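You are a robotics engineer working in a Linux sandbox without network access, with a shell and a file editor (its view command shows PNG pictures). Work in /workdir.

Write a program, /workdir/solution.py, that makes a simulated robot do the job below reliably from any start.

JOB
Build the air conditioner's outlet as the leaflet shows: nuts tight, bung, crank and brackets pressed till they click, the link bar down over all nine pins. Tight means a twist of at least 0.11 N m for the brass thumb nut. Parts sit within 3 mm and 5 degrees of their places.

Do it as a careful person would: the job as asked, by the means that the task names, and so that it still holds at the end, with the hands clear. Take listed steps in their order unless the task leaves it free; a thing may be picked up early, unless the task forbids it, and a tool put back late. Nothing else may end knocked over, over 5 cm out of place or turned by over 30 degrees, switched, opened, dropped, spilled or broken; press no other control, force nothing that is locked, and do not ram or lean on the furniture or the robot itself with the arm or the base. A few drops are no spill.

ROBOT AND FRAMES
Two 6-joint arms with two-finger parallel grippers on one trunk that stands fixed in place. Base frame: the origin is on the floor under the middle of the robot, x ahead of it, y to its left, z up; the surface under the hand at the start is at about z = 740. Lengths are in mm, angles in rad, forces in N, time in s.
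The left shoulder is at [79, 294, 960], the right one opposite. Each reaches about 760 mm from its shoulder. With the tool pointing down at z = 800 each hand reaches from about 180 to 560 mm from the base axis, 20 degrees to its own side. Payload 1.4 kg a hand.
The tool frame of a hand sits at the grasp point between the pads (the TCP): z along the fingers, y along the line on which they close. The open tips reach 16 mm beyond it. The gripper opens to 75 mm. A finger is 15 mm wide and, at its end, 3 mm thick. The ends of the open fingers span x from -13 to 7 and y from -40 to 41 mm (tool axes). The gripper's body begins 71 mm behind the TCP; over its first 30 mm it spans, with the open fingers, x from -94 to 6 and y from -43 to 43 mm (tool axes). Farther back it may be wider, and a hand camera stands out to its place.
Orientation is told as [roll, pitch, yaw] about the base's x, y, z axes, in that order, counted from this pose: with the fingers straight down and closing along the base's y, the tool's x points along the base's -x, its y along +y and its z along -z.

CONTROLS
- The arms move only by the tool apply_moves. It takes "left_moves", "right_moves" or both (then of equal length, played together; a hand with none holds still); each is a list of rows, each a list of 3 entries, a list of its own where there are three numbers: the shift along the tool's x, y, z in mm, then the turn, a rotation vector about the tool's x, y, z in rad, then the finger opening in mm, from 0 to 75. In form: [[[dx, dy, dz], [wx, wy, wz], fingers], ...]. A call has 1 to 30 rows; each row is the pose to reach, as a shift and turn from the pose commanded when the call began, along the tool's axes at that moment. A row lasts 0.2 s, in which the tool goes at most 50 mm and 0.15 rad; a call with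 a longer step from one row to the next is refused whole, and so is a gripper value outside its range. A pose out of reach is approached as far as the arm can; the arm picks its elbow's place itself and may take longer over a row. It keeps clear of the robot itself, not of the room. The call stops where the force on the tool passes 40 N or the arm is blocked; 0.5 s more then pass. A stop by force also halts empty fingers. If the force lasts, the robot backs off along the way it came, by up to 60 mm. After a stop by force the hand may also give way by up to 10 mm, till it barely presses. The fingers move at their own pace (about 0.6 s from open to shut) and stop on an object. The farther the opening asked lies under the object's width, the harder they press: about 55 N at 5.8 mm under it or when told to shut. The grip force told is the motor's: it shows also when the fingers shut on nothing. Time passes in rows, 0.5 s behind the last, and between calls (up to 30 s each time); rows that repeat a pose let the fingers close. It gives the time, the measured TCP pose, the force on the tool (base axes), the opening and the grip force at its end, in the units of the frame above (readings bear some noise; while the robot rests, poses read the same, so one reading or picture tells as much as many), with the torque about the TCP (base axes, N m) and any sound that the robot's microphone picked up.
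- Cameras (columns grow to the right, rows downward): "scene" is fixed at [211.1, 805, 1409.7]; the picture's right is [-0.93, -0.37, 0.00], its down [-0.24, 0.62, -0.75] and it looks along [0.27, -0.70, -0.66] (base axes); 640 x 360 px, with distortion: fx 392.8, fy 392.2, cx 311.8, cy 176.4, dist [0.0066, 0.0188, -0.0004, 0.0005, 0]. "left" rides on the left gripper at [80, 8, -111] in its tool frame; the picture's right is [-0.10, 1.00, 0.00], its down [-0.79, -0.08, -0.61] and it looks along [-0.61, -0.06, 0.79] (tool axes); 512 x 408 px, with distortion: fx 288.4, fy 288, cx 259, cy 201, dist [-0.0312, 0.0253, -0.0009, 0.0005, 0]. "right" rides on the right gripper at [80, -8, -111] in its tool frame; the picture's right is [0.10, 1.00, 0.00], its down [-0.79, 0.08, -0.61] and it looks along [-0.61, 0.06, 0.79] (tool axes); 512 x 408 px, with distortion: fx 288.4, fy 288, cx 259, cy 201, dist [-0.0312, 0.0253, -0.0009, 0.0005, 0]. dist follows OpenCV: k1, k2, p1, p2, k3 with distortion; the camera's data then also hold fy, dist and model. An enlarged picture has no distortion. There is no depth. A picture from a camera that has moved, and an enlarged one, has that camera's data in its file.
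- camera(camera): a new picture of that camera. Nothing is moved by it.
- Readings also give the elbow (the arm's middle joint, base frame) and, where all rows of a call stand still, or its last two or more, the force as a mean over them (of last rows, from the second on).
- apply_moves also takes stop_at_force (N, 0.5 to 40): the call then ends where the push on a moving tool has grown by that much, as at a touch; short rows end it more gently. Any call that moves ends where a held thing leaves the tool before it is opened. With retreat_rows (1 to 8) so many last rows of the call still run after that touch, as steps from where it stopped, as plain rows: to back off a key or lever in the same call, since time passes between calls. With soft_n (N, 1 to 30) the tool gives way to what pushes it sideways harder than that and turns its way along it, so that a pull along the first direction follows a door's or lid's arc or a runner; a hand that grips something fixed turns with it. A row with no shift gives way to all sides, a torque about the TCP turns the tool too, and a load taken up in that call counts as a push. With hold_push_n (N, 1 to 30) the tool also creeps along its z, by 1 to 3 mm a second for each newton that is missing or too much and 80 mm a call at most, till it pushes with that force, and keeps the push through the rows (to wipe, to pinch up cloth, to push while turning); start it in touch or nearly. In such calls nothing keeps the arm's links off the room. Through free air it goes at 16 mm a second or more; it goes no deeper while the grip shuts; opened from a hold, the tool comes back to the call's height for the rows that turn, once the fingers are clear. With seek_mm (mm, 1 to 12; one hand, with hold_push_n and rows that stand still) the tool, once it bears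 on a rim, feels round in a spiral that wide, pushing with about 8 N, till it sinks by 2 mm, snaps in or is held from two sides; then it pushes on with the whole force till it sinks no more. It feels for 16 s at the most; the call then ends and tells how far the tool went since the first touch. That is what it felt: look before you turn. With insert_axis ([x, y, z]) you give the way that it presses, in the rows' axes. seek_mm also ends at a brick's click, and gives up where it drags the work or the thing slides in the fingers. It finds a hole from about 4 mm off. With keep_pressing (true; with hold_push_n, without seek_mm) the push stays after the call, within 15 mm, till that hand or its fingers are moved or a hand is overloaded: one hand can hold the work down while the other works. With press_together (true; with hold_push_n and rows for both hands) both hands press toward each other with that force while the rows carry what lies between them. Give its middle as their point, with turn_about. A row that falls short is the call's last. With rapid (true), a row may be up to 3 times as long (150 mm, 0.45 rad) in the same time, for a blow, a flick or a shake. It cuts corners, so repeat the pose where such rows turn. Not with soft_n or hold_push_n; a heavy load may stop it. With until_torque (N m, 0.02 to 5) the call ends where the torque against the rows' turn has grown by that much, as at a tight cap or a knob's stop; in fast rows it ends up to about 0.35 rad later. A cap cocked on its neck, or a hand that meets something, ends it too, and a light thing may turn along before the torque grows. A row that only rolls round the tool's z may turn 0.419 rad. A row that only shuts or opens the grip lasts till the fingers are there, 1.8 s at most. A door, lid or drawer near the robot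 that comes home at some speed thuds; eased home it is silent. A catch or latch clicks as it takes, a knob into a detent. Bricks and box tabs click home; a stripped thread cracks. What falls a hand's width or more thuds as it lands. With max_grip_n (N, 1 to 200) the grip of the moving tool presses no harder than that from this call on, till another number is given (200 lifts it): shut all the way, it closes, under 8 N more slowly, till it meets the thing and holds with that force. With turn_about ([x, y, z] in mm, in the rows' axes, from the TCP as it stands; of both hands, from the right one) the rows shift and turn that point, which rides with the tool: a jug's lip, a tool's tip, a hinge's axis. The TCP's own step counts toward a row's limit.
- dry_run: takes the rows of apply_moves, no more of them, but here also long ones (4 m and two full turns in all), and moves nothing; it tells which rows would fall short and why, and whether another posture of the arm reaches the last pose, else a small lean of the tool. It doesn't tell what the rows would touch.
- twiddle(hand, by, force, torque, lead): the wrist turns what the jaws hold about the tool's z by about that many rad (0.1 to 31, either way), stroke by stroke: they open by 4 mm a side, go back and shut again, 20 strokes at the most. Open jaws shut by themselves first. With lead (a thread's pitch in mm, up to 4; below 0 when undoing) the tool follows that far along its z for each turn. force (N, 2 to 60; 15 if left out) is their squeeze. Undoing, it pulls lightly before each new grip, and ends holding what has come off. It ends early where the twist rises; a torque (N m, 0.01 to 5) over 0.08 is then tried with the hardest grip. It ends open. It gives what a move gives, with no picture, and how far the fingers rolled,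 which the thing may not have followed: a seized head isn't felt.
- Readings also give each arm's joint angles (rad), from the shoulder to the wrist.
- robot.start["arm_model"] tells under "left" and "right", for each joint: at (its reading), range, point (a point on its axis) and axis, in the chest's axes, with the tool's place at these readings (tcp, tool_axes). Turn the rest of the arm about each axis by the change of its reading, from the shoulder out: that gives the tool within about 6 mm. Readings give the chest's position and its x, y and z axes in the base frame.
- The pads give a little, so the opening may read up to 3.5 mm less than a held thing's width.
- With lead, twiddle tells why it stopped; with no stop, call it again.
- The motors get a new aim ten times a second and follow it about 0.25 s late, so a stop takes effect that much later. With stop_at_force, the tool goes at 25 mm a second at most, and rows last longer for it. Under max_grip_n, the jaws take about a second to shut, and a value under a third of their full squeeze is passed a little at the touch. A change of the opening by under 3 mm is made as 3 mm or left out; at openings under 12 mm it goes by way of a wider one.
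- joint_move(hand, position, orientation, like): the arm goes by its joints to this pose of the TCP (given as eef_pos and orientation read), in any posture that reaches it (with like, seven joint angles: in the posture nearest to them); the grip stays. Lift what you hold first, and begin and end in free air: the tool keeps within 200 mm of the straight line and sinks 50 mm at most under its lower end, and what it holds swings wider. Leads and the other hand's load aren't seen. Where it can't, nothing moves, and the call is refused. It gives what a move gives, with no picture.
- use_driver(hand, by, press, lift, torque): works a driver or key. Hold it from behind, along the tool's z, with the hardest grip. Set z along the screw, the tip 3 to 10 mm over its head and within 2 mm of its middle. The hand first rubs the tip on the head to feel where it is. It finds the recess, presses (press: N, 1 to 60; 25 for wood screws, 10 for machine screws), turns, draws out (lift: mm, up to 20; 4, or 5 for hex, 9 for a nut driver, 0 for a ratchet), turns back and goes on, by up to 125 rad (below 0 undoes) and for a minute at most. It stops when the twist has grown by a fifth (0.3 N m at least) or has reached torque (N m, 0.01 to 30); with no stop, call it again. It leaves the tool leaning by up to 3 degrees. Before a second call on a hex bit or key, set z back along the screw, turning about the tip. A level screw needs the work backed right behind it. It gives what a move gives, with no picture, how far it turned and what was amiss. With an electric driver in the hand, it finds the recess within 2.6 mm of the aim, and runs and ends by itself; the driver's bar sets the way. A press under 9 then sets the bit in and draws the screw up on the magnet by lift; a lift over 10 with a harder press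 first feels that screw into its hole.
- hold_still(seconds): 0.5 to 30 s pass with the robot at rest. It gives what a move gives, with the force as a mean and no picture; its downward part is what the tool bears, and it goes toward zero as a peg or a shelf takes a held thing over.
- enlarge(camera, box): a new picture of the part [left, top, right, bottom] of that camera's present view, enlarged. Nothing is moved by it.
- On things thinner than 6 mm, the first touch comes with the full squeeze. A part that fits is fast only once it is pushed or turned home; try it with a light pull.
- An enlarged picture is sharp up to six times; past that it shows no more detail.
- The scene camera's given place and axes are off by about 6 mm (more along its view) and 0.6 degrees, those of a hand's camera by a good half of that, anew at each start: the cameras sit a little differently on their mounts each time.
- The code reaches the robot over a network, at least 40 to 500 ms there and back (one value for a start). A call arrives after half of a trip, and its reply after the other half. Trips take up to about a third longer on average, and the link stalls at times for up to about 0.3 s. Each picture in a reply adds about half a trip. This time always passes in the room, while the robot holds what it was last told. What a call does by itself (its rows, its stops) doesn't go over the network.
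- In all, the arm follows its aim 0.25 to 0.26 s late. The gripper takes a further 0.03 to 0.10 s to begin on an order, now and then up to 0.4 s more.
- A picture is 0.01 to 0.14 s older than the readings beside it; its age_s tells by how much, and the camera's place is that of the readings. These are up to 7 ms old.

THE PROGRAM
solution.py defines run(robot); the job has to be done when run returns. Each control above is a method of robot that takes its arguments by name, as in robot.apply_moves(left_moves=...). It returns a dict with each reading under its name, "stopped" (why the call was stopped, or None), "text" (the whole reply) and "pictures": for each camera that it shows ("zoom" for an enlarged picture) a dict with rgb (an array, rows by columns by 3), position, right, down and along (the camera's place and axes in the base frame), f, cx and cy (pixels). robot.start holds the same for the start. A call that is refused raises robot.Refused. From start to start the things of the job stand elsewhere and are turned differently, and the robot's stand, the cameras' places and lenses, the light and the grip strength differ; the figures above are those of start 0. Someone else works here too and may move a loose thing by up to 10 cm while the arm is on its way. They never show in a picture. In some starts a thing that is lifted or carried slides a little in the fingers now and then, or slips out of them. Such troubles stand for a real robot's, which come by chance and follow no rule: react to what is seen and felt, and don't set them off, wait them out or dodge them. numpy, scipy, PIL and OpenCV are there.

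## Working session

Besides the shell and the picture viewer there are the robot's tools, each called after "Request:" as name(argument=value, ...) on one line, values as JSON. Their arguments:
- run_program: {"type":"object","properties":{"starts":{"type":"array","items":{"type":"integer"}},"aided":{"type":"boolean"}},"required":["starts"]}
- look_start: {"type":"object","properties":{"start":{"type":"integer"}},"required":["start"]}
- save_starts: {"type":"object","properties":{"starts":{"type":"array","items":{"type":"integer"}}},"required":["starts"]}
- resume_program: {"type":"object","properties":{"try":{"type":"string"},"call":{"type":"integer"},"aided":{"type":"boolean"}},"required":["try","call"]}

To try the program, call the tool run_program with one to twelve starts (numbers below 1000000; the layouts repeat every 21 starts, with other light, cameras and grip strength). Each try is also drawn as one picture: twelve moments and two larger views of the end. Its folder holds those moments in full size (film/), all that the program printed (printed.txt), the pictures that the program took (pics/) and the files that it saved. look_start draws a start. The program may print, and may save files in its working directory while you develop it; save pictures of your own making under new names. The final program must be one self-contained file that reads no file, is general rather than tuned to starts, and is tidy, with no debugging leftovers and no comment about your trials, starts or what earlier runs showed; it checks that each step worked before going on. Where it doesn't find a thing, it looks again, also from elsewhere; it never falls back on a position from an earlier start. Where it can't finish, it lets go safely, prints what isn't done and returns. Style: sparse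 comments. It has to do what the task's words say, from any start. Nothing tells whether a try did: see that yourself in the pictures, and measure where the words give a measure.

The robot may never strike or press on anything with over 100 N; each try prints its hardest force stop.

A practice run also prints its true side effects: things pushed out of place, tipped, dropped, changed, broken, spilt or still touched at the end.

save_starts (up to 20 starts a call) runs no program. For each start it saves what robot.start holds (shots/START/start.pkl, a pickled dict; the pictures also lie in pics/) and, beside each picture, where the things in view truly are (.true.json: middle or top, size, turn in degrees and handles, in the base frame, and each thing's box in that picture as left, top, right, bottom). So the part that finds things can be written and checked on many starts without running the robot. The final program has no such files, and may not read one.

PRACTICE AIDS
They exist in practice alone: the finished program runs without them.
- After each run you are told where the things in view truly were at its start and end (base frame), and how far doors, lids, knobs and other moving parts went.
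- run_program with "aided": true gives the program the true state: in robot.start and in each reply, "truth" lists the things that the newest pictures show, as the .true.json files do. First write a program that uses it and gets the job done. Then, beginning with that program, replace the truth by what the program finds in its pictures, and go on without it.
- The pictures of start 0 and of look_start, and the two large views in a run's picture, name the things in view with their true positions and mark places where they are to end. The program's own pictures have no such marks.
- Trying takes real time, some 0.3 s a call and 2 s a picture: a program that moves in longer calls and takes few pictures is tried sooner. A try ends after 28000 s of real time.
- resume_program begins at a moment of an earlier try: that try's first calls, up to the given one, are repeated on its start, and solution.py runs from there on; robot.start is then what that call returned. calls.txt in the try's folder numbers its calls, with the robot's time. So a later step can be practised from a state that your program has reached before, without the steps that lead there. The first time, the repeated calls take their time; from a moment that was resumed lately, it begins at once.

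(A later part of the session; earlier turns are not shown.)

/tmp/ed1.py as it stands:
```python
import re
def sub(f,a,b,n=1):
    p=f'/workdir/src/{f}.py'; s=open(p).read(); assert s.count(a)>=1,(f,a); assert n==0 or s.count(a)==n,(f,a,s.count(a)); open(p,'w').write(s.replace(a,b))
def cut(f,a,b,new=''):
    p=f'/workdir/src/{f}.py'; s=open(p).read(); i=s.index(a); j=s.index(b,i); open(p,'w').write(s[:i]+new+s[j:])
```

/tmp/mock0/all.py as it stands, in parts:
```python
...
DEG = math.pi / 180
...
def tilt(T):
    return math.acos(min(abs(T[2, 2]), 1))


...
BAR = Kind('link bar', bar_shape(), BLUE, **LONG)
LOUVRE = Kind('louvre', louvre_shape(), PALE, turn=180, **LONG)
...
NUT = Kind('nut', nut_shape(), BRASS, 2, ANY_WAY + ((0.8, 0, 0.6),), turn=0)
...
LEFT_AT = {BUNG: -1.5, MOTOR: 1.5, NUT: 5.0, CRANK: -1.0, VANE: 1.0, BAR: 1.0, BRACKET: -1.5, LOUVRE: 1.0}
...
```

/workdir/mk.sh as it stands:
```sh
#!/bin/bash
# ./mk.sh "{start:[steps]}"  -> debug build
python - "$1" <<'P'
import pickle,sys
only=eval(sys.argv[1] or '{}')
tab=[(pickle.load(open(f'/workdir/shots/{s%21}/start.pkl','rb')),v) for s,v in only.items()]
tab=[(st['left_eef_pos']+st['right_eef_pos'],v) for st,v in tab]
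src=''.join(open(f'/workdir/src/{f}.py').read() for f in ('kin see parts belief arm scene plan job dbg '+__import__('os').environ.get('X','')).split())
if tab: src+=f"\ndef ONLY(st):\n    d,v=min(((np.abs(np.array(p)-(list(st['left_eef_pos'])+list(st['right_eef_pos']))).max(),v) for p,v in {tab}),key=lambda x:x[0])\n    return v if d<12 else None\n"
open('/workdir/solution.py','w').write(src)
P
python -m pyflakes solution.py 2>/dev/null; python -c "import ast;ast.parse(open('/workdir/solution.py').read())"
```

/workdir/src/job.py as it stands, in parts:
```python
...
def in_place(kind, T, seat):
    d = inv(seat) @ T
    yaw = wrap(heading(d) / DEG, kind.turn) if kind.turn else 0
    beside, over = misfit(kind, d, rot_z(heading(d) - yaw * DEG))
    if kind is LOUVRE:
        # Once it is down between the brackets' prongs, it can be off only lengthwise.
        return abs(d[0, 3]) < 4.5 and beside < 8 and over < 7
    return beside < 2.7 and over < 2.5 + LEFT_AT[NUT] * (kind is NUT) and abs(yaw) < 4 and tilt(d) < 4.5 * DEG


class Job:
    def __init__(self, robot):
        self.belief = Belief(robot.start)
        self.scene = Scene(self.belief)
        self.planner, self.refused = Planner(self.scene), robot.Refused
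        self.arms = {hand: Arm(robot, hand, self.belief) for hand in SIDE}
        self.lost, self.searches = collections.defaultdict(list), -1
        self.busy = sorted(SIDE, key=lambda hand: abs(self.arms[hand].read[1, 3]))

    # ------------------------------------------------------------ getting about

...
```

```bash
cd /workdir; sed -n 596,622p /tmp/mock0/out.txt | cut -c1-170; tail -5 /tmp/mock0/out.txt | cut -c1-200; sed -n 1,80p mock.py | cut -c1-220 | grep -n -i "drop\|fall\|release\|seat" 
```

```text
 550 c437     v201 see link bar 0.71/74 s1 [-1.3 -0.  -0.1  0.2 -0.  -0.4] 
 550 c437     v201 see base 0.88/140 s13 [ 1.4 -0.2  0.2 -0.  -0.1  0.8] 
 550 c438     v202 see link bar 0.75/92 s6 [-0.4  0.1 -0.4  0.5 -0.2 -0.2] 
 550 c438     v202 see base 0.85/202 s3 [ 0.3 -0.1  0.3 -0.1  0.   0.1] 
 550 c438  sort_out [479.4  40.7 766.9] y93 t0
 550 c438  sorted True [479.4  40.7 766.9] y93 t0 [[105, 106, 107, 107, 108, 109, 110, 110, 111, 111, 115, 126, 126, 126, 114, 115, 102, 109, 110, 109, 107, 106, 105, 103
 550 c438     v202 see louvre 0.93/166 s2 [ 1.1  0.4 -2.7  0.7  0.7 -0.1] 
 550 c438  measure louvre [ -0.4 -37.9  24.3] [ -0.6   0.7 179.9] ray [-7.4 -3.   6. ] base [518.4  42.5] -87.3
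 550 c438    misfit [ 1.4 -0. ]
 550 c438    misfit [ 1.4 -0. ]
 550 c438 FITTED louvre base [518.4  42.5 740. ] y-87 t0
 550 c439     v203 see link bar 0.73/74 s4 [-1.3  0.  -0.1  0.3 -0.  -0.7] 
 550 c439     v203 see base 0.88/141 s9 [ 1.3 -0.2  0.1 -0.  -0.   0.6] 
 550 c440     v204 see base 0.86/125 s1 [ 0.1 -0.   0.1 -0.1  0.   0. ] 
 550 c440     v204 see link bar 0.75/105 s2 [-0.2  0.3 -1.3  1.   0.1  0.1] 
 550 c440  measure link bar [-13.8  29.8  61. ] [0.2 1.  0.2] ray [-6.9 -5.5  4.8] base [518.4  42.6] -87.3
 550 c440    misfit [0.7 3.3]
 552 c441       trim [0. 0. 0.] 0.0
 552 c442     v205 see link bar 0.82/194 s2 [-0.8  0.2 -0.3  0.2  0.6 -0.5] 
 552 c442     v205 see base 0.64/69 s8 [ 1.1 -0.5  0.1 -0.1 -0.1  0.4] 
 552 c443     v206 see base 0.64/68 s0 [ 0. -0.  0. -0.  0.  0.] 
 552 c443     v206 see link bar 0.85/188 s2 [-0.1  0.2 -1.2  1.   0.6  0.1] 
 552 c443  measure link bar [-13.7  29.9  61. ] [-0.3  1.   0.1] ray [-2.4 -5.8  7.8] base [518.5  42.6] -87.3
 552 c443    misfit [0.5 3.4]
 552 c443 PRINT again: the link bar does not sit in its place
 555 c445       trim [ 0. -0. -0.] 0.0
 555 c446     v207 see base 0.60/82 s0 [-0.1  0.2 -0.  -0.   0.   0. ] BAD
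 859 c754     v376 see vane 0.93/95 s0 [ 0.1  0.1  0.  -0.  -0.2  0. ] 
 859 c754  measure vane [54.9 12.9  5.4] [ 0.8 -0.1  0.1] ray [-0.8 -6.5  7.5] base [518.4  43.2] -87.3
 859 c754    misfit [0.2 0.5]
 859 c754    misfit [0.2 0.5]
 863 c756       trim [-0.  0.  0.] 0.0
34:    def seat(s,t):
35:        for k,seats,e in STEPS0:
36:            for z in seats:
39:        z=s.seat(t)
56:                if t.kind is NUT and s.seat(t) is not None and pen>-1 and until_torque:
61:                    if pen>4 and t.kind in CLICKING and s.seat(t) is not None and not hasattr(t,'up'): t.up=0; extra='\nheard: snap'
65:                        say('MOCK drop'); t.T=shift(*t.T[:2,3],800)@rot_z(s.rng.random()*6)@t.kind.rests[min(1,len(t.kind.rests)-1)] if t.kind in SMALL else t.T; t.T=raised(t.T,s.floor(t)); s.held[h]=None; s.op[h]=0; ret
76:            c=min((c for c in s.things if c.kind in SMALL and s.seat(c) is None),key=lambda c:gap(c.T,s.T[h])[0],default=None)
```

```bash
cd /workdir; grep -h -A1 "measure link bar" runs/03[25]_start*/out.txt | grep -v "^--" | paste - - | sed 's/base.*misfit//; s/  */ /g' | cut -d' ' -f7- | cut -c1-90 | head -70; grep -h "PRINT" runs/03[25]_start*/out.txt | sed 's/.*PRINT//' | sort | uniq -c
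```

```text
31.2 61.7] [ 0.9 -0.2 0.2] ray [ 0.6 -0.3 10. ] [1.7 1.6]
31. 61.1] [1. 0.1 0.2] ray [ 6.5 -3.9 6.5] [1.8 0.7]
30.6 61.6] [ 1.1 -0. -0.1] ray [-1.8 -6.3 7.6] [0.8 1.1]
30.9 61.3] [0.8 0.1 0.1] ray [ 6.1 -4. 6.8] [1.4 1.1]
31. 61.2] [ 0.2 0.3 -0.1] ray [-1.2 0.1 9.9] [1.3 1.5]
31. 61.4] [-0. -0.2 -0.1] ray [-6.3 -4.4 6.4] [1.5 1.1]
30.4 62.2] [-0.1 0.1 -0.1] ray [-8. -0. 5.9] [1.1 1.6]
30.4 61.8] [ 0.3 -0.2 -0.2] ray [-6.3 -4.5 6.4] [1.1 1.6]
31.3 61.6] [0.1 0. 0.2] ray [ 0.1 -0.1 10. ] [1.8 0.9]
31.1 61.2] [0.7 0.3 0.3] ray [ 6. -4.1 6.9] [1.9 1.5]
30.9 62.5] [-0.3 -0.1 0. ] ray [-5.7 -0. 8.2] [1.1 2. ]
30.7 62. ] [ 0.6 -0.3 -0.1] ray [-5.8 -4.3 6.9] [0.9 2.1]
30.6 62.4] [0.3 0.2 0. ] ray [-8.3 0. 5.5] [1.2 2.2]
30.4 62. ] [ 0.5 -0.1 -0.1] ray [-6.2 -4.4 6.5] [1. 1.6]
30.9 62.1] [-0.3 -0.1 -0. ] ray [ 0.9 0.1 10. ] [1. 1.5]
30.8 61.4] [ 0.3 -0.3 -0.1] ray [-6.3 -4.4 6.4] [1.1 1.5]
30.9 61. ] [ 0.9 -0. -0.1] ray [-1.9 -8.3 5.3] [1.3 0.4]
31. 60.9] [ 0.5 0.1 -0.1] ray [ 8.9 -3. 3.6] [1.5 0.3]
30.3 62.5] [ 0.8 -0.1 0. ] ray [ 1. -0. 10.] [0.4 2.1]
30.3 62.3] [1.1 0.2 0.1] ray [ 6.8 -4.1 6. ] [0.7 2.2]
30.8 61.9] [-0.1 -0.1 0.1] ray [8.9 0. 4.5] [1.4 1.5]
30.9 61.5] [ 0.7 -0.3 0. ] ray [-5.9 -4.2 6.9] [1.3 1.7]
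31.1 60.9] [ 0.4 -0.1 -0.1] ray [-1.9 -8.7 4.6] [1.3 0.5]
31.2 61.1] [ 0.2 0.1 -0. ] ray [ 9. -3.1 3. ] [1.4 0.5]
30.2 62.4] [ 0.1 0.1 -0.1] ray [-7.6 -0. 6.5] [1.4 1.9]
30.3 62. ] [ 0.5 -0.2 -0.2] ray [-6.1 -4.3 6.6] [1.4 1.8]
30.8 62.2] [ 0. -0.1 0.1] ray [-5.7 -0.1 8.2] [1.1 1.7]
30.6 61.9] [ 0.6 -0.2 -0. ] ray [-6. -4.4 6.7] [0.7 1.8]
28.4 62.9] [-0.8 -0. 0.4] ray [ 0.2 -0.2 10. ] [3. 2.3]
28.7 61.9] [-1.2 0.2 0.4] ray [-1.8 4.6 8.7] [2.7 2. ]
28.6 61.6] [-1.5 -0.1 0.3] ray [-8.6 -3.2 4.1] [2.4 1.2]
30.6 62.4] [-0.4 -0.2 -0.1] ray [ 7.9 -0.1 6.1] [1.2 2.3]
30.7 62. ] [ 0.1 -0.4 -0.2] ray [-6.3 -4.4 6.4] [1.6 2.6]
30.7 61.1] [ 0.7 0. -0.1] ray [-4.7 -5.9 6.5] [1.1 0.4]
30.6 61.3] [ 0.3 -0.1 -0.2] ray [-5.9 -6.1 5.2] [1.4 1. ]
30.9 61.1] [ 0.9 0.1 -0.1] ray [ 6.6 -4.1 6.3] [1.2 0.8]
30.7 61.9] [-0. 0.1 0. ] ray [-6.2 -0. 7.9] [0.8 1.3]
30.6 61.7] [0.5 0.3 0.1] ray [ 6.5 -4.1 6.4] [1. 1.8]
30.8 62.1] [0.3 0.1 0.1] ray [-7.2 -0.1 7. ] [1.3 1.7]
31.6 60.9] [1. 0.3 0.2] ray [ 6.3 -3.7 6.8] [2.4 1.1]
29.9 61.9] [ 0.2 -0. 0.1] ray [ 6.7 -0.1 7.4] [0.5 1.2]
29.8 61.8] [0.6 0.2 0.2] ray [ 6.6 -4. 6.4] [0.8 1.5]
30.9 62.5] [0.1 0. 0. ] ray [-5.7 -0. 8.2] [1. 1.8]
30.7 62.2] [ 0.8 -0.2 -0.1] ray [-5.8 -4.3 6.9] [0.9 2. ]
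30.4 62. ] [ 0.3 0.2 -0.2] ray [-8.3 0.1 5.6] [1.1 1.9]
30.4 61.6] [ 0.3 -0.3 -0.4] ray [-6.3 -4.4 6.4] [1.7 1.9]
      9  again: no camera gets near enough
      2  again: no grip reaches the vane and its place
      3  again: no vane is to be seen
      5  again: the arm was stopped
      2  again: the bracket does not lie as it did
      2  again: the bracket is not where it seemed to be
      1  again: the bung does not lie as it did
      1  again: the bung has slipped out of the fingers
      1  again: the bung has turned in the fingers
      1  again: the crank is not where it seemed to be
      1  again: the fingers did not close on the nut
      1  again: the fingers did not close on the vane
      1  again: the link bar does not go in
      1  again: the louvre has slipped out of the fingers
      1  again: the motor has slipped out of the fingers
      1  again: the motor is not where it seemed to be
      4  again: the nut does not lie as it did
      7  again: the nut is not where it seemed to be
      3  again: the vane does not get to its place as it is held
      2  again: the vane does not lie as it did
     10  again: the vane is not where it seemed to be
      4  not done: bracket
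      2  not done: link bar
      2  not done: louvre
      9  not done: vane
      2  stopped: the vane could not be fitted
```

```bash
cd /workdir; cat > /tmp/p3.py <<'E'
exec(open('/tmp/ed1.py').read())
cut('job',"    if kind is LOUVRE:\n        # Once it is down","\n\nclass Job:",
'''    if kind is LOUVRE:
        # Once it is down between the brackets' prongs, it can be off only lengthwise.
        return abs(d[0, 3]) < 4.5 and beside < 8 and over < 7
    widest, highest = {NUT: (2.7, 2.5 + LEFT_AT[NUT]), BAR: (3.2, 3.6)}.get(kind, (2.7, 2.5))
    return beside < widest and over < highest and abs(yaw) < 4 and tilt(d) < 4.5 * DEG
''')
E
python /tmp/p3.py && ./mk.sh "" && rm -rf src_036 && cp -r src src_036
```

```text
(no output)
```

Request:
run_program(starts=[88,93,96,98,99,100,101,102,103,104,105,106])

```text
start 88: the program ran to its end; ended at 2779 s after 1309 calls; force stops 0; side effects: none; picture: runs/036_start88/film.png
truly, at the start (base frame, mm): air outlet base middle [547.0, -62.0, 759.0], turned 91.0 degrees; vane middle [338.0, 255.0, 778.0], turned -86.0 degrees; vane middle [341.0, 211.0, 778.0], turned -86.0 degrees; vane middle [379.0, 394.0, 774.0], turned -29.0 degrees; vane middle [267.0, 228.0, 774.0], turned -162.0 degrees; vane middle [462.0, 343.0, 774.0], turned 102.0 degrees; vane middle [272.0, 44.0, 774.0], turned 157.0 degrees; vane middle [679.0, -64.0, 774.0], turned 1.0 degrees; vane middle [727.0, 212.0, 774.0], turned -137.0 degrees; swing motor middle [650.0, -356.0, 755.0], turned -175.0 degrees; link bar middle [343.0, -79.0, 763.0], turned -85.0 degrees; louvre middle [416.0, -73.0, 763.0], turned -85.0 degrees; drain bung middle [271.0, -333.0, 749.0], turned 113.0 degrees; brass thumb nut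 middle [352.0, -464.0, 747.0], turned 1.0 degrees; brass thumb nut middle [361.0, -316.0, 762.0], turned 147.0 degrees; louvre bracket middle [492.0, -350.0, 762.0], turned -7.0 degrees
truly, at the end (base frame, mm): air outlet base middle [509.0, -64.0, 759.0], turned 89.0 degrees; vane middle [499.0, -9.0, 778.0], turned 89.0 degrees; vane middle [496.0, -248.0, 778.0], turned 89.0 degrees; vane middle [498.0, -49.0, 778.0], turned 89.0 degrees; vane middle [499.0, 32.0, 778.0], turned 89.0 degrees; vane middle [496.0, -169.0, 778.0], turned 89.0 degrees; vane middle [497.0, -129.0, 778.0], turned 90.0 degrees; vane middle [498.0, -88.0, 778.0], turned 89.0 degrees; swing motor middle [498.0, 95.0, 759.0], turned 89.0 degrees; link bar middle [478.0, -77.0, 805.0], turned 89.0 degrees; louvre middle [548.0, -64.0, 771.0], turned -91.0 degrees; drain bung middle [467.0, -83.0, 754.0], turned 81.0 degrees; brass thumb nut middle [498.0, 120.0, 770.0], turned 64.0 degrees; brass thumb nut middle [498.0, 68.0, 770.0], turned -88.0 degrees; louvre bracket middle [551.0, 131.0, 762.0], turned 89.0 degrees; louvre bracket middle [546.0, -259.0, 762.0], turned -91.0 degrees
again: the bracket is not where it seemed to be

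start 93: the program ran to its end; ended at 2186 s after 1173 calls; force stops 0; side effects: none; picture: runs/036_start93/film.png
truly, at the start (base frame, mm): air outlet base middle [509.0, 117.0, 759.0], turned -90.0 degrees; vane middle [510.0, 530.0, 774.0], turned -155.0 degrees; vane middle [435.0, 524.0, 774.0], turned -8.0 degrees; vane middle [355.0, 547.0, 774.0], turned 132.0 degrees; vane middle [694.0, 414.0, 774.0], turned -8.0 degrees; vane middle [488.0, 416.0, 778.0], turned -91.0 degrees; vane middle [588.0, 510.0, 774.0], turned -103.0 degrees; vane middle [568.0, 414.0, 778.0], turned -91.0 degrees; vane middle [567.0, 370.0, 778.0], turned -91.0 degrees; swing motor middle [674.0, -161.0, 755.0], turned -125.0 degrees; link bar middle [287.0, 71.0, 763.0], turned -92.0 degrees; louvre middle [360.0, 69.0, 763.0], turned -92.0 degrees; drain bung middle [251.0, -218.0, 749.0], turned 37.0 degrees; brass thumb nut middle [620.0, -40.0, 747.0], turned 145.0 degrees; brass thumb nut middle [532.0, -310.0, 747.0], turned 175.0 degrees; louvre bracket middle [475.0, -123.0, 746.0], turned 177.0 degrees
truly, at the end (base frame, mm): air outlet base middle [507.0, 117.0, 759.0], turned -89.0 degrees; vane middle [519.0, 63.0, 778.0], turned -90.0 degrees; vane middle [516.0, 303.0, 777.0], turned -90.0 degrees; vane middle [519.0, 102.0, 778.0], turned -90.0 degrees; vane middle [518.0, 143.0, 778.0], turned -92.0 degrees; vane middle [517.0, 182.0, 778.0], turned -90.0 degrees; vane middle [519.0, 22.0, 778.0], turned -90.0 degrees; vane middle [517.0, 263.0, 778.0], turned -91.0 degrees; vane middle [517.0, 222.0, 777.0], turned -90.0 degrees; swing motor middle [522.0, -41.0, 759.0], turned -89.0 degrees; link bar middle [537.0,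 130.0, 805.0], turned -89.0 degrees; louvre middle [468.0, 118.0, 771.0], turned 91.0 degrees; drain bung middle [549.0, 138.0, 754.0], turned 96.0 degrees; brass thumb nut middle [521.0, -15.0, 770.0], turned 94.0 degrees; brass thumb nut middle [522.0, -67.0, 770.0], turned 95.0 degrees; louvre bracket middle [466.0, 312.0, 762.0], turned 90.0 degrees

start 96: the program ran to its end; ended at 2335 s after 1266 calls; force stops 0; side effects: none; picture: runs/036_start96/film.png
truly, at the start (base frame, mm): air outlet base middle [539.0, 119.0, 759.0], turned -89.0 degrees; vane middle [242.0, 278.0, 774.0], turned -27.0 degrees; vane middle [231.0, 141.0, 774.0], turned -157.0 degrees; vane middle [357.0, 412.0, 778.0], turned -90.0 degrees; vane middle [600.0, 372.0, 774.0], turned 168.0 degrees; vane middle [454.0, 471.0, 774.0], turned 49.0 degrees; vane middle [283.0, 513.0, 774.0], turned -111.0 degrees; vane middle [641.0, 441.0, 774.0], turned -17.0 degrees; vane middle [695.0, 420.0, 774.0], turned 156.0 degrees; swing motor middle [686.0, -253.0, 755.0], turned -77.0 degrees; link bar middle [324.0, 102.0, 763.0], turned -94.0 degrees; louvre middle [397.0, 97.0, 763.0], turned -94.0 degrees; drain bung middle [592.0, -278.0, 749.0], turned 50.0 degrees; brass thumb nut middle [542.0, -150.0, 762.0], turned 3.0 degrees; brass thumb nut middle [350.0, -304.0, 747.0], turned -1.0 degrees; louvre bracket middle [248.0, -280.0, 746.0], turned -1.0 degrees
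truly, at the end (base frame, mm): air outlet base middle [512.0, 116.0, 759.0], turned -90.0 degrees; vane middle [523.0, 221.0, 778.0], turned -90.0 degrees; vane middle [523.0, 302.0, 778.0], turned -91.0 degrees; vane middle [523.0, 181.0, 778.0], turned -90.0 degrees; vane middle [524.0, 101.0, 778.0], turned -90.0 degrees; vane middle [523.0, 22.0, 778.0], turned -90.0 degrees; vane middle [523.0, 261.0, 778.0], turned -90.0 degrees; vane middle [523.0, 62.0, 778.0], turned -90.0 degrees; vane middle [523.0, 141.0, 778.0], turned -90.0 degrees; swing motor middle [525.0, -42.0, 759.0], turned -90.0 degrees; link bar middle [542.0, 129.0, 805.0], turned -90.0 degrees; louvre middle [473.0, 114.0, 771.0], turned -90.0 degrees; drain bung middle [554.0, 136.0, 754.0], turned 124.0 degrees; brass thumb nut middle [525.0, -16.0, 770.0], turned 24.0 degrees; louvre bracket middle [473.0, 312.0, 762.0], turned 90.0 degrees; crank middle [532.0, -42.0, 788.0], turned -90.0 degrees
again: the vane does not get to its place as it is held

start 98: the program ran to its end; ended at 2398 s after 1246 calls; force stops 0; side effects: none; picture: runs/036_start98/film.png
truly, at the start (base frame, mm): air outlet base middle [526.0, 100.0, 759.0], turned -90.0 degrees; vane middle [262.0, 274.0, 774.0], turned 24.0 degrees; vane middle [259.0, 179.0, 774.0], turned 37.0 degrees; vane middle [300.0, 399.0, 774.0], turned 178.0 degrees; vane middle [379.0, 468.0, 774.0], turned 72.0 degrees; vane middle [532.0, 545.0, 774.0], turned 22.0 degrees; vane middle [522.0, 358.0, 778.0], turned -88.0 degrees; vane middle [619.0, 522.0, 774.0], turned -59.0 degrees; vane middle [602.0, 361.0, 778.0], turned -88.0 degrees; swing motor middle [554.0, -187.0, 759.0], turned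 -91.0 degrees; link bar middle [316.0, 100.0, 763.0], turned -90.0 degrees; louvre middle [389.0, 100.0, 763.0], turned -90.0 degrees; drain bung middle [389.0, -281.0, 749.0], turned 122.0 degrees; brass thumb nut middle [584.0, -279.0, 747.0], turned 157.0 degrees; brass thumb nut middle [472.0, -283.0, 747.0], turned 138.0 degrees; louvre bracket middle [626.0, 71.0, 746.0], turned 40.0 degrees
truly, at the end (base frame, mm): air outlet base middle [525.0, 98.0, 759.0], turned -92.0 degrees; vane middle [537.0, 123.0, 778.0], turned -92.0 degrees; vane middle [534.0, 3.0, 778.0], turned -92.0 degrees; vane middle [541.0, 243.0, 778.0], turned -92.0 degrees; vane middle [535.0, 43.0, 778.0], turned -92.0 degrees; vane middle [537.0, 82.0, 778.0], turned -90.0 degrees; vane middle [539.0, 163.0, 778.0], turned -92.0 degrees; vane middle [543.0, 283.0, 778.0], turned -92.0 degrees; vane middle [541.0, 203.0, 778.0], turned -92.0 degrees; swing motor middle [534.0, -61.0, 759.0], turned -92.0 degrees; link bar middle [557.0, 110.0, 805.0], turned -92.0 degrees; louvre middle [486.0, 97.0, 771.0], turned -92.0 degrees; drain bung middle [568.0, 117.0, 754.0], turned -76.0 degrees; brass thumb nut middle [534.0, -34.0, 770.0], turned 155.0 degrees; brass thumb nut middle [532.0, -86.0, 770.0], turned 6.0 degrees; louvre bracket middle [480.0, -95.0, 762.0], turned 88.0 degrees
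again: the vane does not sit in its place

start 99: the program ran to its end; ended at 2750 s after 1391 calls; force stops 0; side effects: none; picture: runs/036_start99/film.png
truly, at the start (base frame, mm): air outlet base middle [576.0, 100.0, 759.0], turned -90.0 degrees; vane middle [458.0, 514.0, 774.0], turned 17.0 degrees; vane middle [345.0, 365.0, 778.0], turned -93.0 degrees; vane middle [673.0, 251.0, 774.0], turned 15.0 degrees; vane middle [425.0, 362.0, 778.0], turned -93.0 degrees; vane middle [677.0, 411.0, 774.0], turned 2.0 degrees; vane middle [375.0, 565.0, 774.0], turned -132.0 degrees; vane middle [615.0, 520.0, 774.0], turned 118.0 degrees; vane middle [381.0, 496.0, 774.0], turned -44.0 degrees; swing motor middle [341.0, -299.0, 755.0], turned 81.0 degrees; link bar middle [382.0, 102.0, 763.0], turned -93.0 degrees; louvre middle [455.0, 99.0, 763.0], turned -93.0 degrees; drain bung middle [506.0, -292.0, 749.0], turned 153.0 degrees; brass thumb nut middle [418.0, -296.0, 747.0], turned -29.0 degrees; brass thumb nut middle [710.0, -224.0, 747.0], turned 157.0 degrees; louvre bracket middle [349.0, -118.0, 746.0], turned 36.0 degrees
truly, at the end (base frame, mm): air outlet base middle [545.0, 94.0, 759.0], turned -89.0 degrees; vane middle [552.0, 280.0, 778.0], turned -89.0 degrees; vane middle [553.0, 240.0, 778.0], turned -88.0 degrees; vane middle [555.0, 160.0, 778.0], turned -89.0 degrees; vane middle [554.0, 200.0, 778.0], turned -89.0 degrees; vane middle [557.0, 80.0, 778.0], turned -88.0 degrees; vane middle [557.0, 40.0, 778.0], turned -89.0 degrees; vane middle [556.0, 120.0, 778.0], turned -88.0 degrees; vane middle [559.0, 0.0, 778.0], turned -88.0 degrees; swing motor middle [561.0, -62.0, 759.0], turned -89.0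 degrees; link bar middle [575.0, 109.0, 805.0], turned -89.0 degrees; louvre middle [506.0, 92.0, 771.0], turned -89.0 degrees; drain bung middle [587.0, 115.0, 754.0], turned -88.0 degrees; brass thumb nut middle [561.0, -37.0, 770.0], turned -28.0 degrees; brass thumb nut middle [562.0, -89.0, 770.0], turned 103.0 degrees; louvre bracket middle [502.0, 289.0, 762.0], turned -89.0 degrees

start 100: the program ran to its end; ended at 2604 s after 1176 calls; force stops 0; side effects: none; picture: runs/036_start100/film.png
truly, at the start (base frame, mm): air outlet base middle [516.0, 69.0, 759.0], turned -90.0 degrees; vane middle [252.0, 58.0, 774.0], turned 6.0 degrees; vane middle [319.0, 480.0, 774.0], turned 120.0 degrees; vane middle [407.0, 362.0, 778.0], turned -90.0 degrees; vane middle [382.0, 451.0, 774.0], turned 173.0 degrees; vane middle [472.0, 469.0, 774.0], turned -154.0 degrees; vane middle [487.0, 318.0, 778.0], turned -90.0 degrees; vane middle [660.0, 398.0, 774.0], turned -12.0 degrees; vane middle [667.0, 463.0, 774.0], turned 45.0 degrees; swing motor middle [365.0, -329.0, 755.0], turned -71.0 degrees; link bar middle [317.0, 70.0, 763.0], turned -90.0 degrees; louvre middle [390.0, 69.0, 763.0], turned -90.0 degrees; drain bung middle [444.0, -169.0, 749.0], turned -124.0 degrees; brass thumb nut middle [653.0, -284.0, 747.0], turned -17.0 degrees; brass thumb nut middle [484.0, -215.0, 762.0], turned -157.0 degrees; louvre bracket middle [718.0, -298.0, 746.0], turned 138.0 degrees
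truly, at the end (base frame, mm): air outlet base middle [515.0, 71.0, 759.0], turned -92.0 degrees; vane middle [523.0, -24.0, 778.0], turned -92.0 degrees; vane middle [532.0, 255.0, 778.0], turned -92.0 degrees; vane middle [529.0, 176.0, 778.0], turned -92.0 degrees; vane middle [524.0, 16.0, 778.0], turned -92.0 degrees; vane middle [530.0, 216.0, 778.0], turned -92.0 degrees; vane middle [528.0, 136.0, 778.0], turned -92.0 degrees; vane middle [526.0, 55.0, 778.0], turned -92.0 degrees; vane middle [527.0, 96.0, 778.0], turned -92.0 degrees; swing motor middle [523.0, -88.0, 759.0], turned -92.0 degrees; link bar middle [546.0, 83.0, 805.0], turned -92.0 degrees; louvre middle [476.0, 71.0, 771.0], turned -92.0 degrees; drain bung middle [557.0, 90.0, 754.0], turned -94.0 degrees; brass thumb nut middle [522.0, -113.0, 770.0], turned -81.0 degrees; brass thumb nut middle [524.0, -61.0, 770.0], turned -30.0 degrees; louvre bracket middle [470.0, -123.0, 762.0], turned -92.0 degrees

start 101: the program ran to its end; ended at 2657 s after 1301 calls; force stops 0; side effects: none; picture: runs/036_start101/film.png
truly, at the start (base frame, mm): air outlet base middle [576.0, 100.0, 759.0], turned -90.0 degrees; vane middle [312.0, 403.0, 774.0], turned 171.0 degrees; vane middle [509.0, 514.0, 774.0], turned -29.0 degrees; vane middle [318.0, 238.0, 774.0], turned 172.0 degrees; vane middle [466.0, 353.0, 778.0], turned -92.0 degrees; vane middle [409.0, 519.0, 774.0], turned 155.0 degrees; vane middle [669.0, 508.0, 774.0], turned -91.0 degrees; vane middle [739.0, 417.0, 774.0], turned -126.0 degrees; vane middle [326.0, 470.0, 774.0], turned 38.0 degrees; link bar middle [376.0, 95.0, 763.0], turned -88.0 degrees; louvre middle [449.0, 98.0, 763.0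], turned -88.0 degrees; drain bung middle [694.0, -271.0, 749.0], turned -155.0 degrees; brass thumb nut middle [424.0, -236.0, 762.0], turned -87.0 degrees; brass thumb nut middle [671.0, -118.0, 747.0], turned 21.0 degrees; louvre bracket middle [327.0, -152.0, 746.0], turned -21.0 degrees; louvre bracket middle [473.0, -119.0, 746.0], turned 30.0 degrees
truly, at the end (base frame, mm): air outlet base middle [565.0, 98.0, 759.0], turned -95.0 degrees; vane middle [571.0, 42.0, 778.0], turned -96.0 degrees; vane middle [588.0, 241.0, 778.0], turned -96.0 degrees; vane middle [584.0, 202.0, 778.0], turned -96.0 degrees; vane middle [581.0, 162.0, 778.0], turned -97.0 degrees; vane middle [575.0, 82.0, 778.0], turned -95.0 degrees; vane middle [568.0, 2.0, 778.0], turned -95.0 degrees; vane middle [578.0, 122.0, 778.0], turned -97.0 degrees; vane middle [591.0, 282.0, 778.0], turned -96.0 degrees; swing motor middle [564.0, -61.0, 759.0], turned -95.0 degrees; link bar middle [596.0, 108.0, 805.0], turned -95.0 degrees; louvre middle [526.0, 101.0, 771.0], turned 85.0 degrees; drain bung middle [608.0, 114.0, 754.0], turned 5.0 degrees; brass thumb nut middle [566.0, -35.0, 770.0], turned -160.0 degrees; brass thumb nut middle [562.0, -86.0, 770.0], turned -36.0 degrees; louvre bracket middle [509.0, -93.0, 762.0], turned -95.0 degrees

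start 102: the program ran to its end; ended at 2398 s after 1061 calls; force stops 0; side effects: none; picture: runs/036_start102/film.png
truly, at the start (base frame, mm): air outlet base middle [476.0, 100.0, 759.0], turned -90.0 degrees; vane middle [297.0, 408.0, 778.0], turned -94.0 degrees; vane middle [294.0, 364.0, 778.0], turned -94.0 degrees; vane middle [666.0, 516.0, 774.0], turned 65.0 degrees; vane middle [228.0, 292.0, 774.0], turned 8.0 degrees; vane middle [574.0, 246.0, 774.0], turned -37.0 degrees; vane middle [227.0, 442.0, 774.0], turned -28.0 degrees; vane middle [430.0, 502.0, 774.0], turned 33.0 degrees; vane middle [342.0, 500.0, 774.0], turned -140.0 degrees; swing motor middle [373.0, -288.0, 755.0], turned 178.0 degrees; link bar middle [266.0, 100.0, 763.0], turned -90.0 degrees; louvre middle [339.0, 100.0, 763.0], turned -90.0 degrees; drain bung middle [214.0, 78.0, 749.0], turned 73.0 degrees; brass thumb nut middle [314.0, -286.0, 747.0], turned 133.0 degrees; brass thumb nut middle [386.0, -67.0, 747.0], turned 125.0 degrees; louvre bracket middle [488.0, -278.0, 746.0], turned 178.0 degrees
truly, at the end (base frame, mm): air outlet base middle [476.0, 100.0, 759.0], turned -92.0 degrees; vane middle [492.0, 285.0, 777.0], turned -93.0 degrees; vane middle [491.0, 245.0, 777.0], turned -92.0 degrees; vane middle [488.0, 125.0, 777.0], turned -93.0 degrees; vane middle [488.0, 85.0, 777.0], turned -92.0 degrees; vane middle [489.0, 165.0, 777.0], turned -92.0 degrees; vane middle [486.0, 45.0, 778.0], turned -93.0 degrees; vane middle [490.0, 205.0, 777.0], turned -93.0 degrees; vane middle [485.0, 5.0, 777.0], turned -93.0 degrees; swing motor middle [485.0, -59.0, 759.0], turned -92.0 degrees; link bar middle [507.0, 112.0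, 805.0], turned -92.0 degrees; louvre middle [437.0, 100.0, 771.0], turned -92.0 degrees; drain bung middle [519.0, 119.0, 754.0], turned -17.0 degrees; brass thumb nut middle [486.0, -32.0, 770.0], turned 28.0 degrees; crank middle [493.0, -59.0, 788.0], turned -91.0 degrees; temperature rocker middle [353.0, -606.0, 752.0], turned -90.0 degrees

start 103: the program ran to its end; ended at 2425 s after 1275 calls; force stops 0; side effects: none; picture: runs/036_start103/film.png
truly, at the start (base frame, mm): air outlet base middle [521.0, 31.0, 759.0], turned -87.0 degrees; vane middle [305.0, 504.0, 774.0], turned 51.0 degrees; vane middle [480.0, 460.0, 774.0], turned -105.0 degrees; vane middle [394.0, 342.0, 778.0], turned -89.0 degrees; vane middle [395.0, 298.0, 778.0], turned -89.0 degrees; vane middle [599.0, 467.0, 774.0], turned 132.0 degrees; vane middle [259.0, 219.0, 774.0], turned 44.0 degrees; vane middle [642.0, 229.0, 774.0], turned -160.0 degrees; vane middle [408.0, 417.0, 774.0], turned 100.0 degrees; swing motor middle [398.0, -364.0, 755.0], turned -118.0 degrees; link bar middle [316.0, 25.0, 763.0], turned -89.0 degrees; louvre middle [389.0, 26.0, 763.0], turned -89.0 degrees; drain bung middle [497.0, -248.0, 752.0], turned -90.0 degrees; brass thumb nut middle [569.0, -325.0, 747.0], turned 112.0 degrees; brass thumb nut middle [265.0, -325.0, 747.0], turned -165.0 degrees; louvre bracket middle [648.0, -13.0, 746.0], turned 82.0 degrees
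truly, at the end (base frame, mm): air outlet base middle [513.0, 27.0, 759.0], turned -88.0 degrees; vane middle [527.0, -27.0, 777.0], turned -85.0 degrees; vane middle [518.0, 213.0, 778.0], turned -87.0 degrees; vane middle [521.0, 133.0, 777.0], turned -87.0 degrees; vane middle [520.0, 173.0, 777.0], turned -87.0 degrees; vane middle [524.0, 53.0, 777.0], turned -86.0 degrees; vane middle [528.0, -67.0, 777.0], turned -86.0 degrees; vane middle [523.0, 93.0, 777.0], turned -86.0 degrees; vane middle [526.0, 12.0, 777.0], turned -85.0 degrees; swing motor middle [532.0, -129.0, 759.0], turned -88.0 degrees; link bar middle [544.0, 42.0, 805.0], turned -88.0 degrees; louvre middle [475.0, 25.0, 771.0], turned -88.0 degrees; drain bung middle [555.0, 49.0, 754.0], turned -58.0 degrees; brass thumb nut middle [531.0, -104.0, 770.0], turned -9.0 degrees; brass thumb nut middle [533.0, -156.0, 770.0], turned -168.0 degrees; louvre bracket middle [467.0, 221.0, 762.0], turned -88.0 degrees
again: the fingers did not close on the bung
again: the vane has slipped out of the fingers

start 104: the program ran to its end; ended at 2925 s after 1475 calls; force stops 0; side effects: none; picture: runs/036_start104/film.png
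truly, at the start (base frame, mm): air outlet base middle [526.0, 100.0, 759.0], turned -90.0 degrees; vane middle [417.0, 486.0, 774.0], turned 76.0 degrees; vane middle [313.0, 513.0, 774.0], turned -88.0 degrees; vane middle [486.0, 330.0, 774.0], turned 91.0 degrees; vane middle [407.0, 368.0, 778.0], turned -90.0 degrees; vane middle [680.0, 424.0, 774.0], turned -12.0 degrees; vane middle [626.0, 491.0, 774.0], turned -90.0 degrees; vane middle [301.0, 323.0, 774.0], turned -96.0 degrees; vane middle [619.0, 293.0, 774.0], turned -4.0 degrees; swing motor middle [470.0, -309.0, 755.0], turned 85.0 degrees; link bar middle [325.0, 113.0, 763.0], turned -93.0 degrees; louvre middle [398.0, 109.0, 763.0], turned -93.0 degrees; drain bung middle [611.0, -217.0, 748.0], turned 74.0 degrees; brass thumb nut middle [371.0, -237.0, 747.0], turned -33.0 degrees; brass thumb nut middle [320.0, -111.0, 747.0], turned -37.0 degrees; louvre bracket middle [628.0, -13.0, 746.0], turned 50.0 degrees
truly, at the end (base frame, mm): air outlet base middle [522.0, 100.0, 759.0], turned -91.0 degrees; vane middle [533.0, 84.0, 778.0], turned -91.0 degrees; vane middle [536.0, 285.0, 778.0], turned -90.0 degrees; vane middle [532.0, 44.0, 778.0], turned -91.0 degrees; vane middle [535.0, 205.0, 778.0], turned -91.0 degrees; vane middle [533.0, 125.0, 778.0], turned -91.0 degrees; vane middle [531.0, 5.0, 778.0], turned -91.0 degrees; vane middle [536.0, 244.0, 778.0], turned -91.0 degrees; vane middle [535.0, 165.0, 778.0], turned -92.0 degrees; swing motor middle [532.0, -58.0, 759.0], turned -91.0 degrees; link bar middle [553.0, 113.0, 805.0], turned -91.0 degrees; louvre middle [398.0, 109.0, 763.0], turned -93.0 degrees; brass thumb nut middle [531.0, -85.0, 770.0], turned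 -30.0 degrees; brass thumb nut middle [532.0, -33.0, 770.0], turned 136.0 degrees; louvre bracket middle [486.0, 295.0, 762.0], turned 89.0 degrees; louvre bracket middle [476.0, -50.0, 749.0], turned -10.0 degrees
again: the fingers did not close on the bracket
again: the bracket has slipped out of the fingers
again: no bracket is to be seen
again: no bracket is to be seen
again: the bracket is not where it seemed to be
again: the bracket is not where it seemed to be
again: the bracket is not where it seemed to be
again: the bracket is not where it seemed to be
again: the bracket is not where it seemed to be
again: no bracket is to be seen
stopped: the bracket could not be fitted
not done: bracket
not done: louvre

start 105: the program ran to its end; ended at 2151 s after 1169 calls; force stops 0; side effects: none; picture: runs/036_start105/film.png
truly, at the start (base frame, mm): air outlet base middle [519.0, 47.0, 759.0], turned -87.0 degrees; vane middle [681.0, 448.0, 774.0], turned 61.0 degrees; vane middle [334.0, 307.0, 778.0], turned -87.0 degrees; vane middle [277.0, 450.0, 774.0], turned 156.0 degrees; vane middle [384.0, 417.0, 774.0], turned -97.0 degrees; vane middle [476.0, 422.0, 774.0], turned 94.0 degrees; vane middle [270.0, 368.0, 774.0], turned 17.0 degrees; vane middle [572.0, 362.0, 778.0], turned -87.0 degrees; vane middle [730.0, 205.0, 774.0], turned 142.0 degrees; swing motor middle [297.0, -333.0, 755.0], turned -46.0 degrees; link bar middle [306.0, 65.0, 763.0], turned -94.0 degrees; louvre middle [378.0, 60.0, 763.0], turned -94.0 degrees; drain bung middle [480.0, -325.0, 749.0], turned 137.0 degrees; brass thumb nut middle [250.0, 75.0, 747.0], turned -150.0 degrees; brass thumb nut middle [623.0, -145.0, 747.0], turned 91.0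 degrees; louvre bracket middle [607.0, -339.0, 746.0], turned 165.0 degrees
truly, at the end (base frame, mm): air outlet base middle [516.0, 47.0, 759.0], turned -88.0 degrees; vane middle [526.0, 72.0, 777.0], turned -88.0 degrees; vane middle [523.0, 192.0, 777.0], turned -89.0 degrees; vane middle [528.0, 32.0, 778.0], turned -88.0 degrees; vane middle [521.0, 232.0, 777.0], turned -88.0 degrees; vane middle [529.0, -8.0, 777.0], turned -88.0 degrees; vane middle [530.0, -48.0, 777.0], turned -88.0 degrees; vane middle [524.0, 152.0, 777.0], turned -90.0 degrees; vane middle [525.0, 112.0, 777.0], turned -89.0 degrees; swing motor middle [534.0, -111.0, 759.0], turned -88.0 degrees; link bar middle [545.0, 60.0, 805.0], turned -88.0 degrees; louvre middle [477.0, 44.0, 771.0], turned -88.0 degrees; drain bung middle [557.0, 68.0, 754.0], turned -178.0 degrees; brass thumb nut middle [534.0, -137.0, 770.0], turned 53.0 degrees; brass thumb nut middle [533.0, -85.0, 770.0], turned 73.0 degrees; louvre bracket middle [483.0, -149.0, 762.0], turned -88.0 degrees

start 106: the program ran to its end; ended at 2248 s after 1102 calls; force stops 0; side effects: none; picture: runs/036_start106/film.png
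truly, at the start (base frame, mm): air outlet base middle [476.0, 100.0, 759.0], turned -90.0 degrees; vane middle [197.0, 376.0, 774.0], turned 48.0 degrees; vane middle [263.0, 511.0, 774.0], turned -168.0 degrees; vane middle [408.0, 532.0, 774.0], turned -53.0 degrees; vane middle [594.0, 266.0, 774.0], turned 128.0 degrees; vane middle [473.0, 544.0, 774.0], turned -166.0 degrees; vane middle [325.0, 531.0, 774.0], turned 13.0 degrees; vane middle [612.0, 364.0, 774.0], turned -116.0 degrees; vane middle [518.0, 378.0, 778.0], turned -90.0 degrees; swing motor middle [591.0, -148.0, 755.0], turned -120.0 degrees; link bar middle [283.0, 106.0, 763.0], turned -88.0 degrees; louvre middle [356.0, 109.0, 763.0], turned -88.0 degrees; drain bung middle [399.0, -277.0, 749.0], turned -98.0 degrees; brass thumb nut middle [481.0, -186.0, 762.0], turned 169.0 degrees; brass thumb nut middle [311.0, -156.0, 762.0], turned -171.0 degrees; louvre bracket middle [302.0, -291.0, 746.0], turned 61.0 degrees
truly, at the end (base frame, mm): air outlet base middle [475.0, 102.0, 759.0], turned -91.0 degrees; vane middle [487.0, 127.0, 778.0], turned -91.0 degrees; vane middle [486.0, 87.0, 777.0], turned -91.0 degrees; vane middle [485.0, 7.0, 778.0], turned -91.0 degrees; vane middle [487.0, 166.0, 777.0], turned -91.0 degrees; vane middle [489.0, 286.0, 778.0], turned -91.0 degrees; vane middle [485.0, 47.0, 778.0], turned -91.0 degrees; vane middle [489.0, 246.0, 778.0], turned -91.0 degrees; vane middle [488.0, 206.0, 778.0], turned -91.0 degrees; swing motor middle [486.0, -56.0, 759.0], turned -91.0 degrees; link bar middle [506.0, 115.0, 805.0], turned -91.0 degrees; louvre middle [436.0, 101.0, 771.0], turned -91.0 degrees; drain bung middle [517.0, 121.0, 754.0], turned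 -119.0 degrees; brass thumb nut middle [486.0, -30.0, 770.0], turned 65.0 degrees; brass thumb nut middle [485.0, -82.0, 770.0], turned 112.0 degrees; louvre bracket middle [439.0, 297.0, 762.0], turned -91.0 degrees
again: the bung does not lie as it did
again: the bung is not where it seemed to be
```

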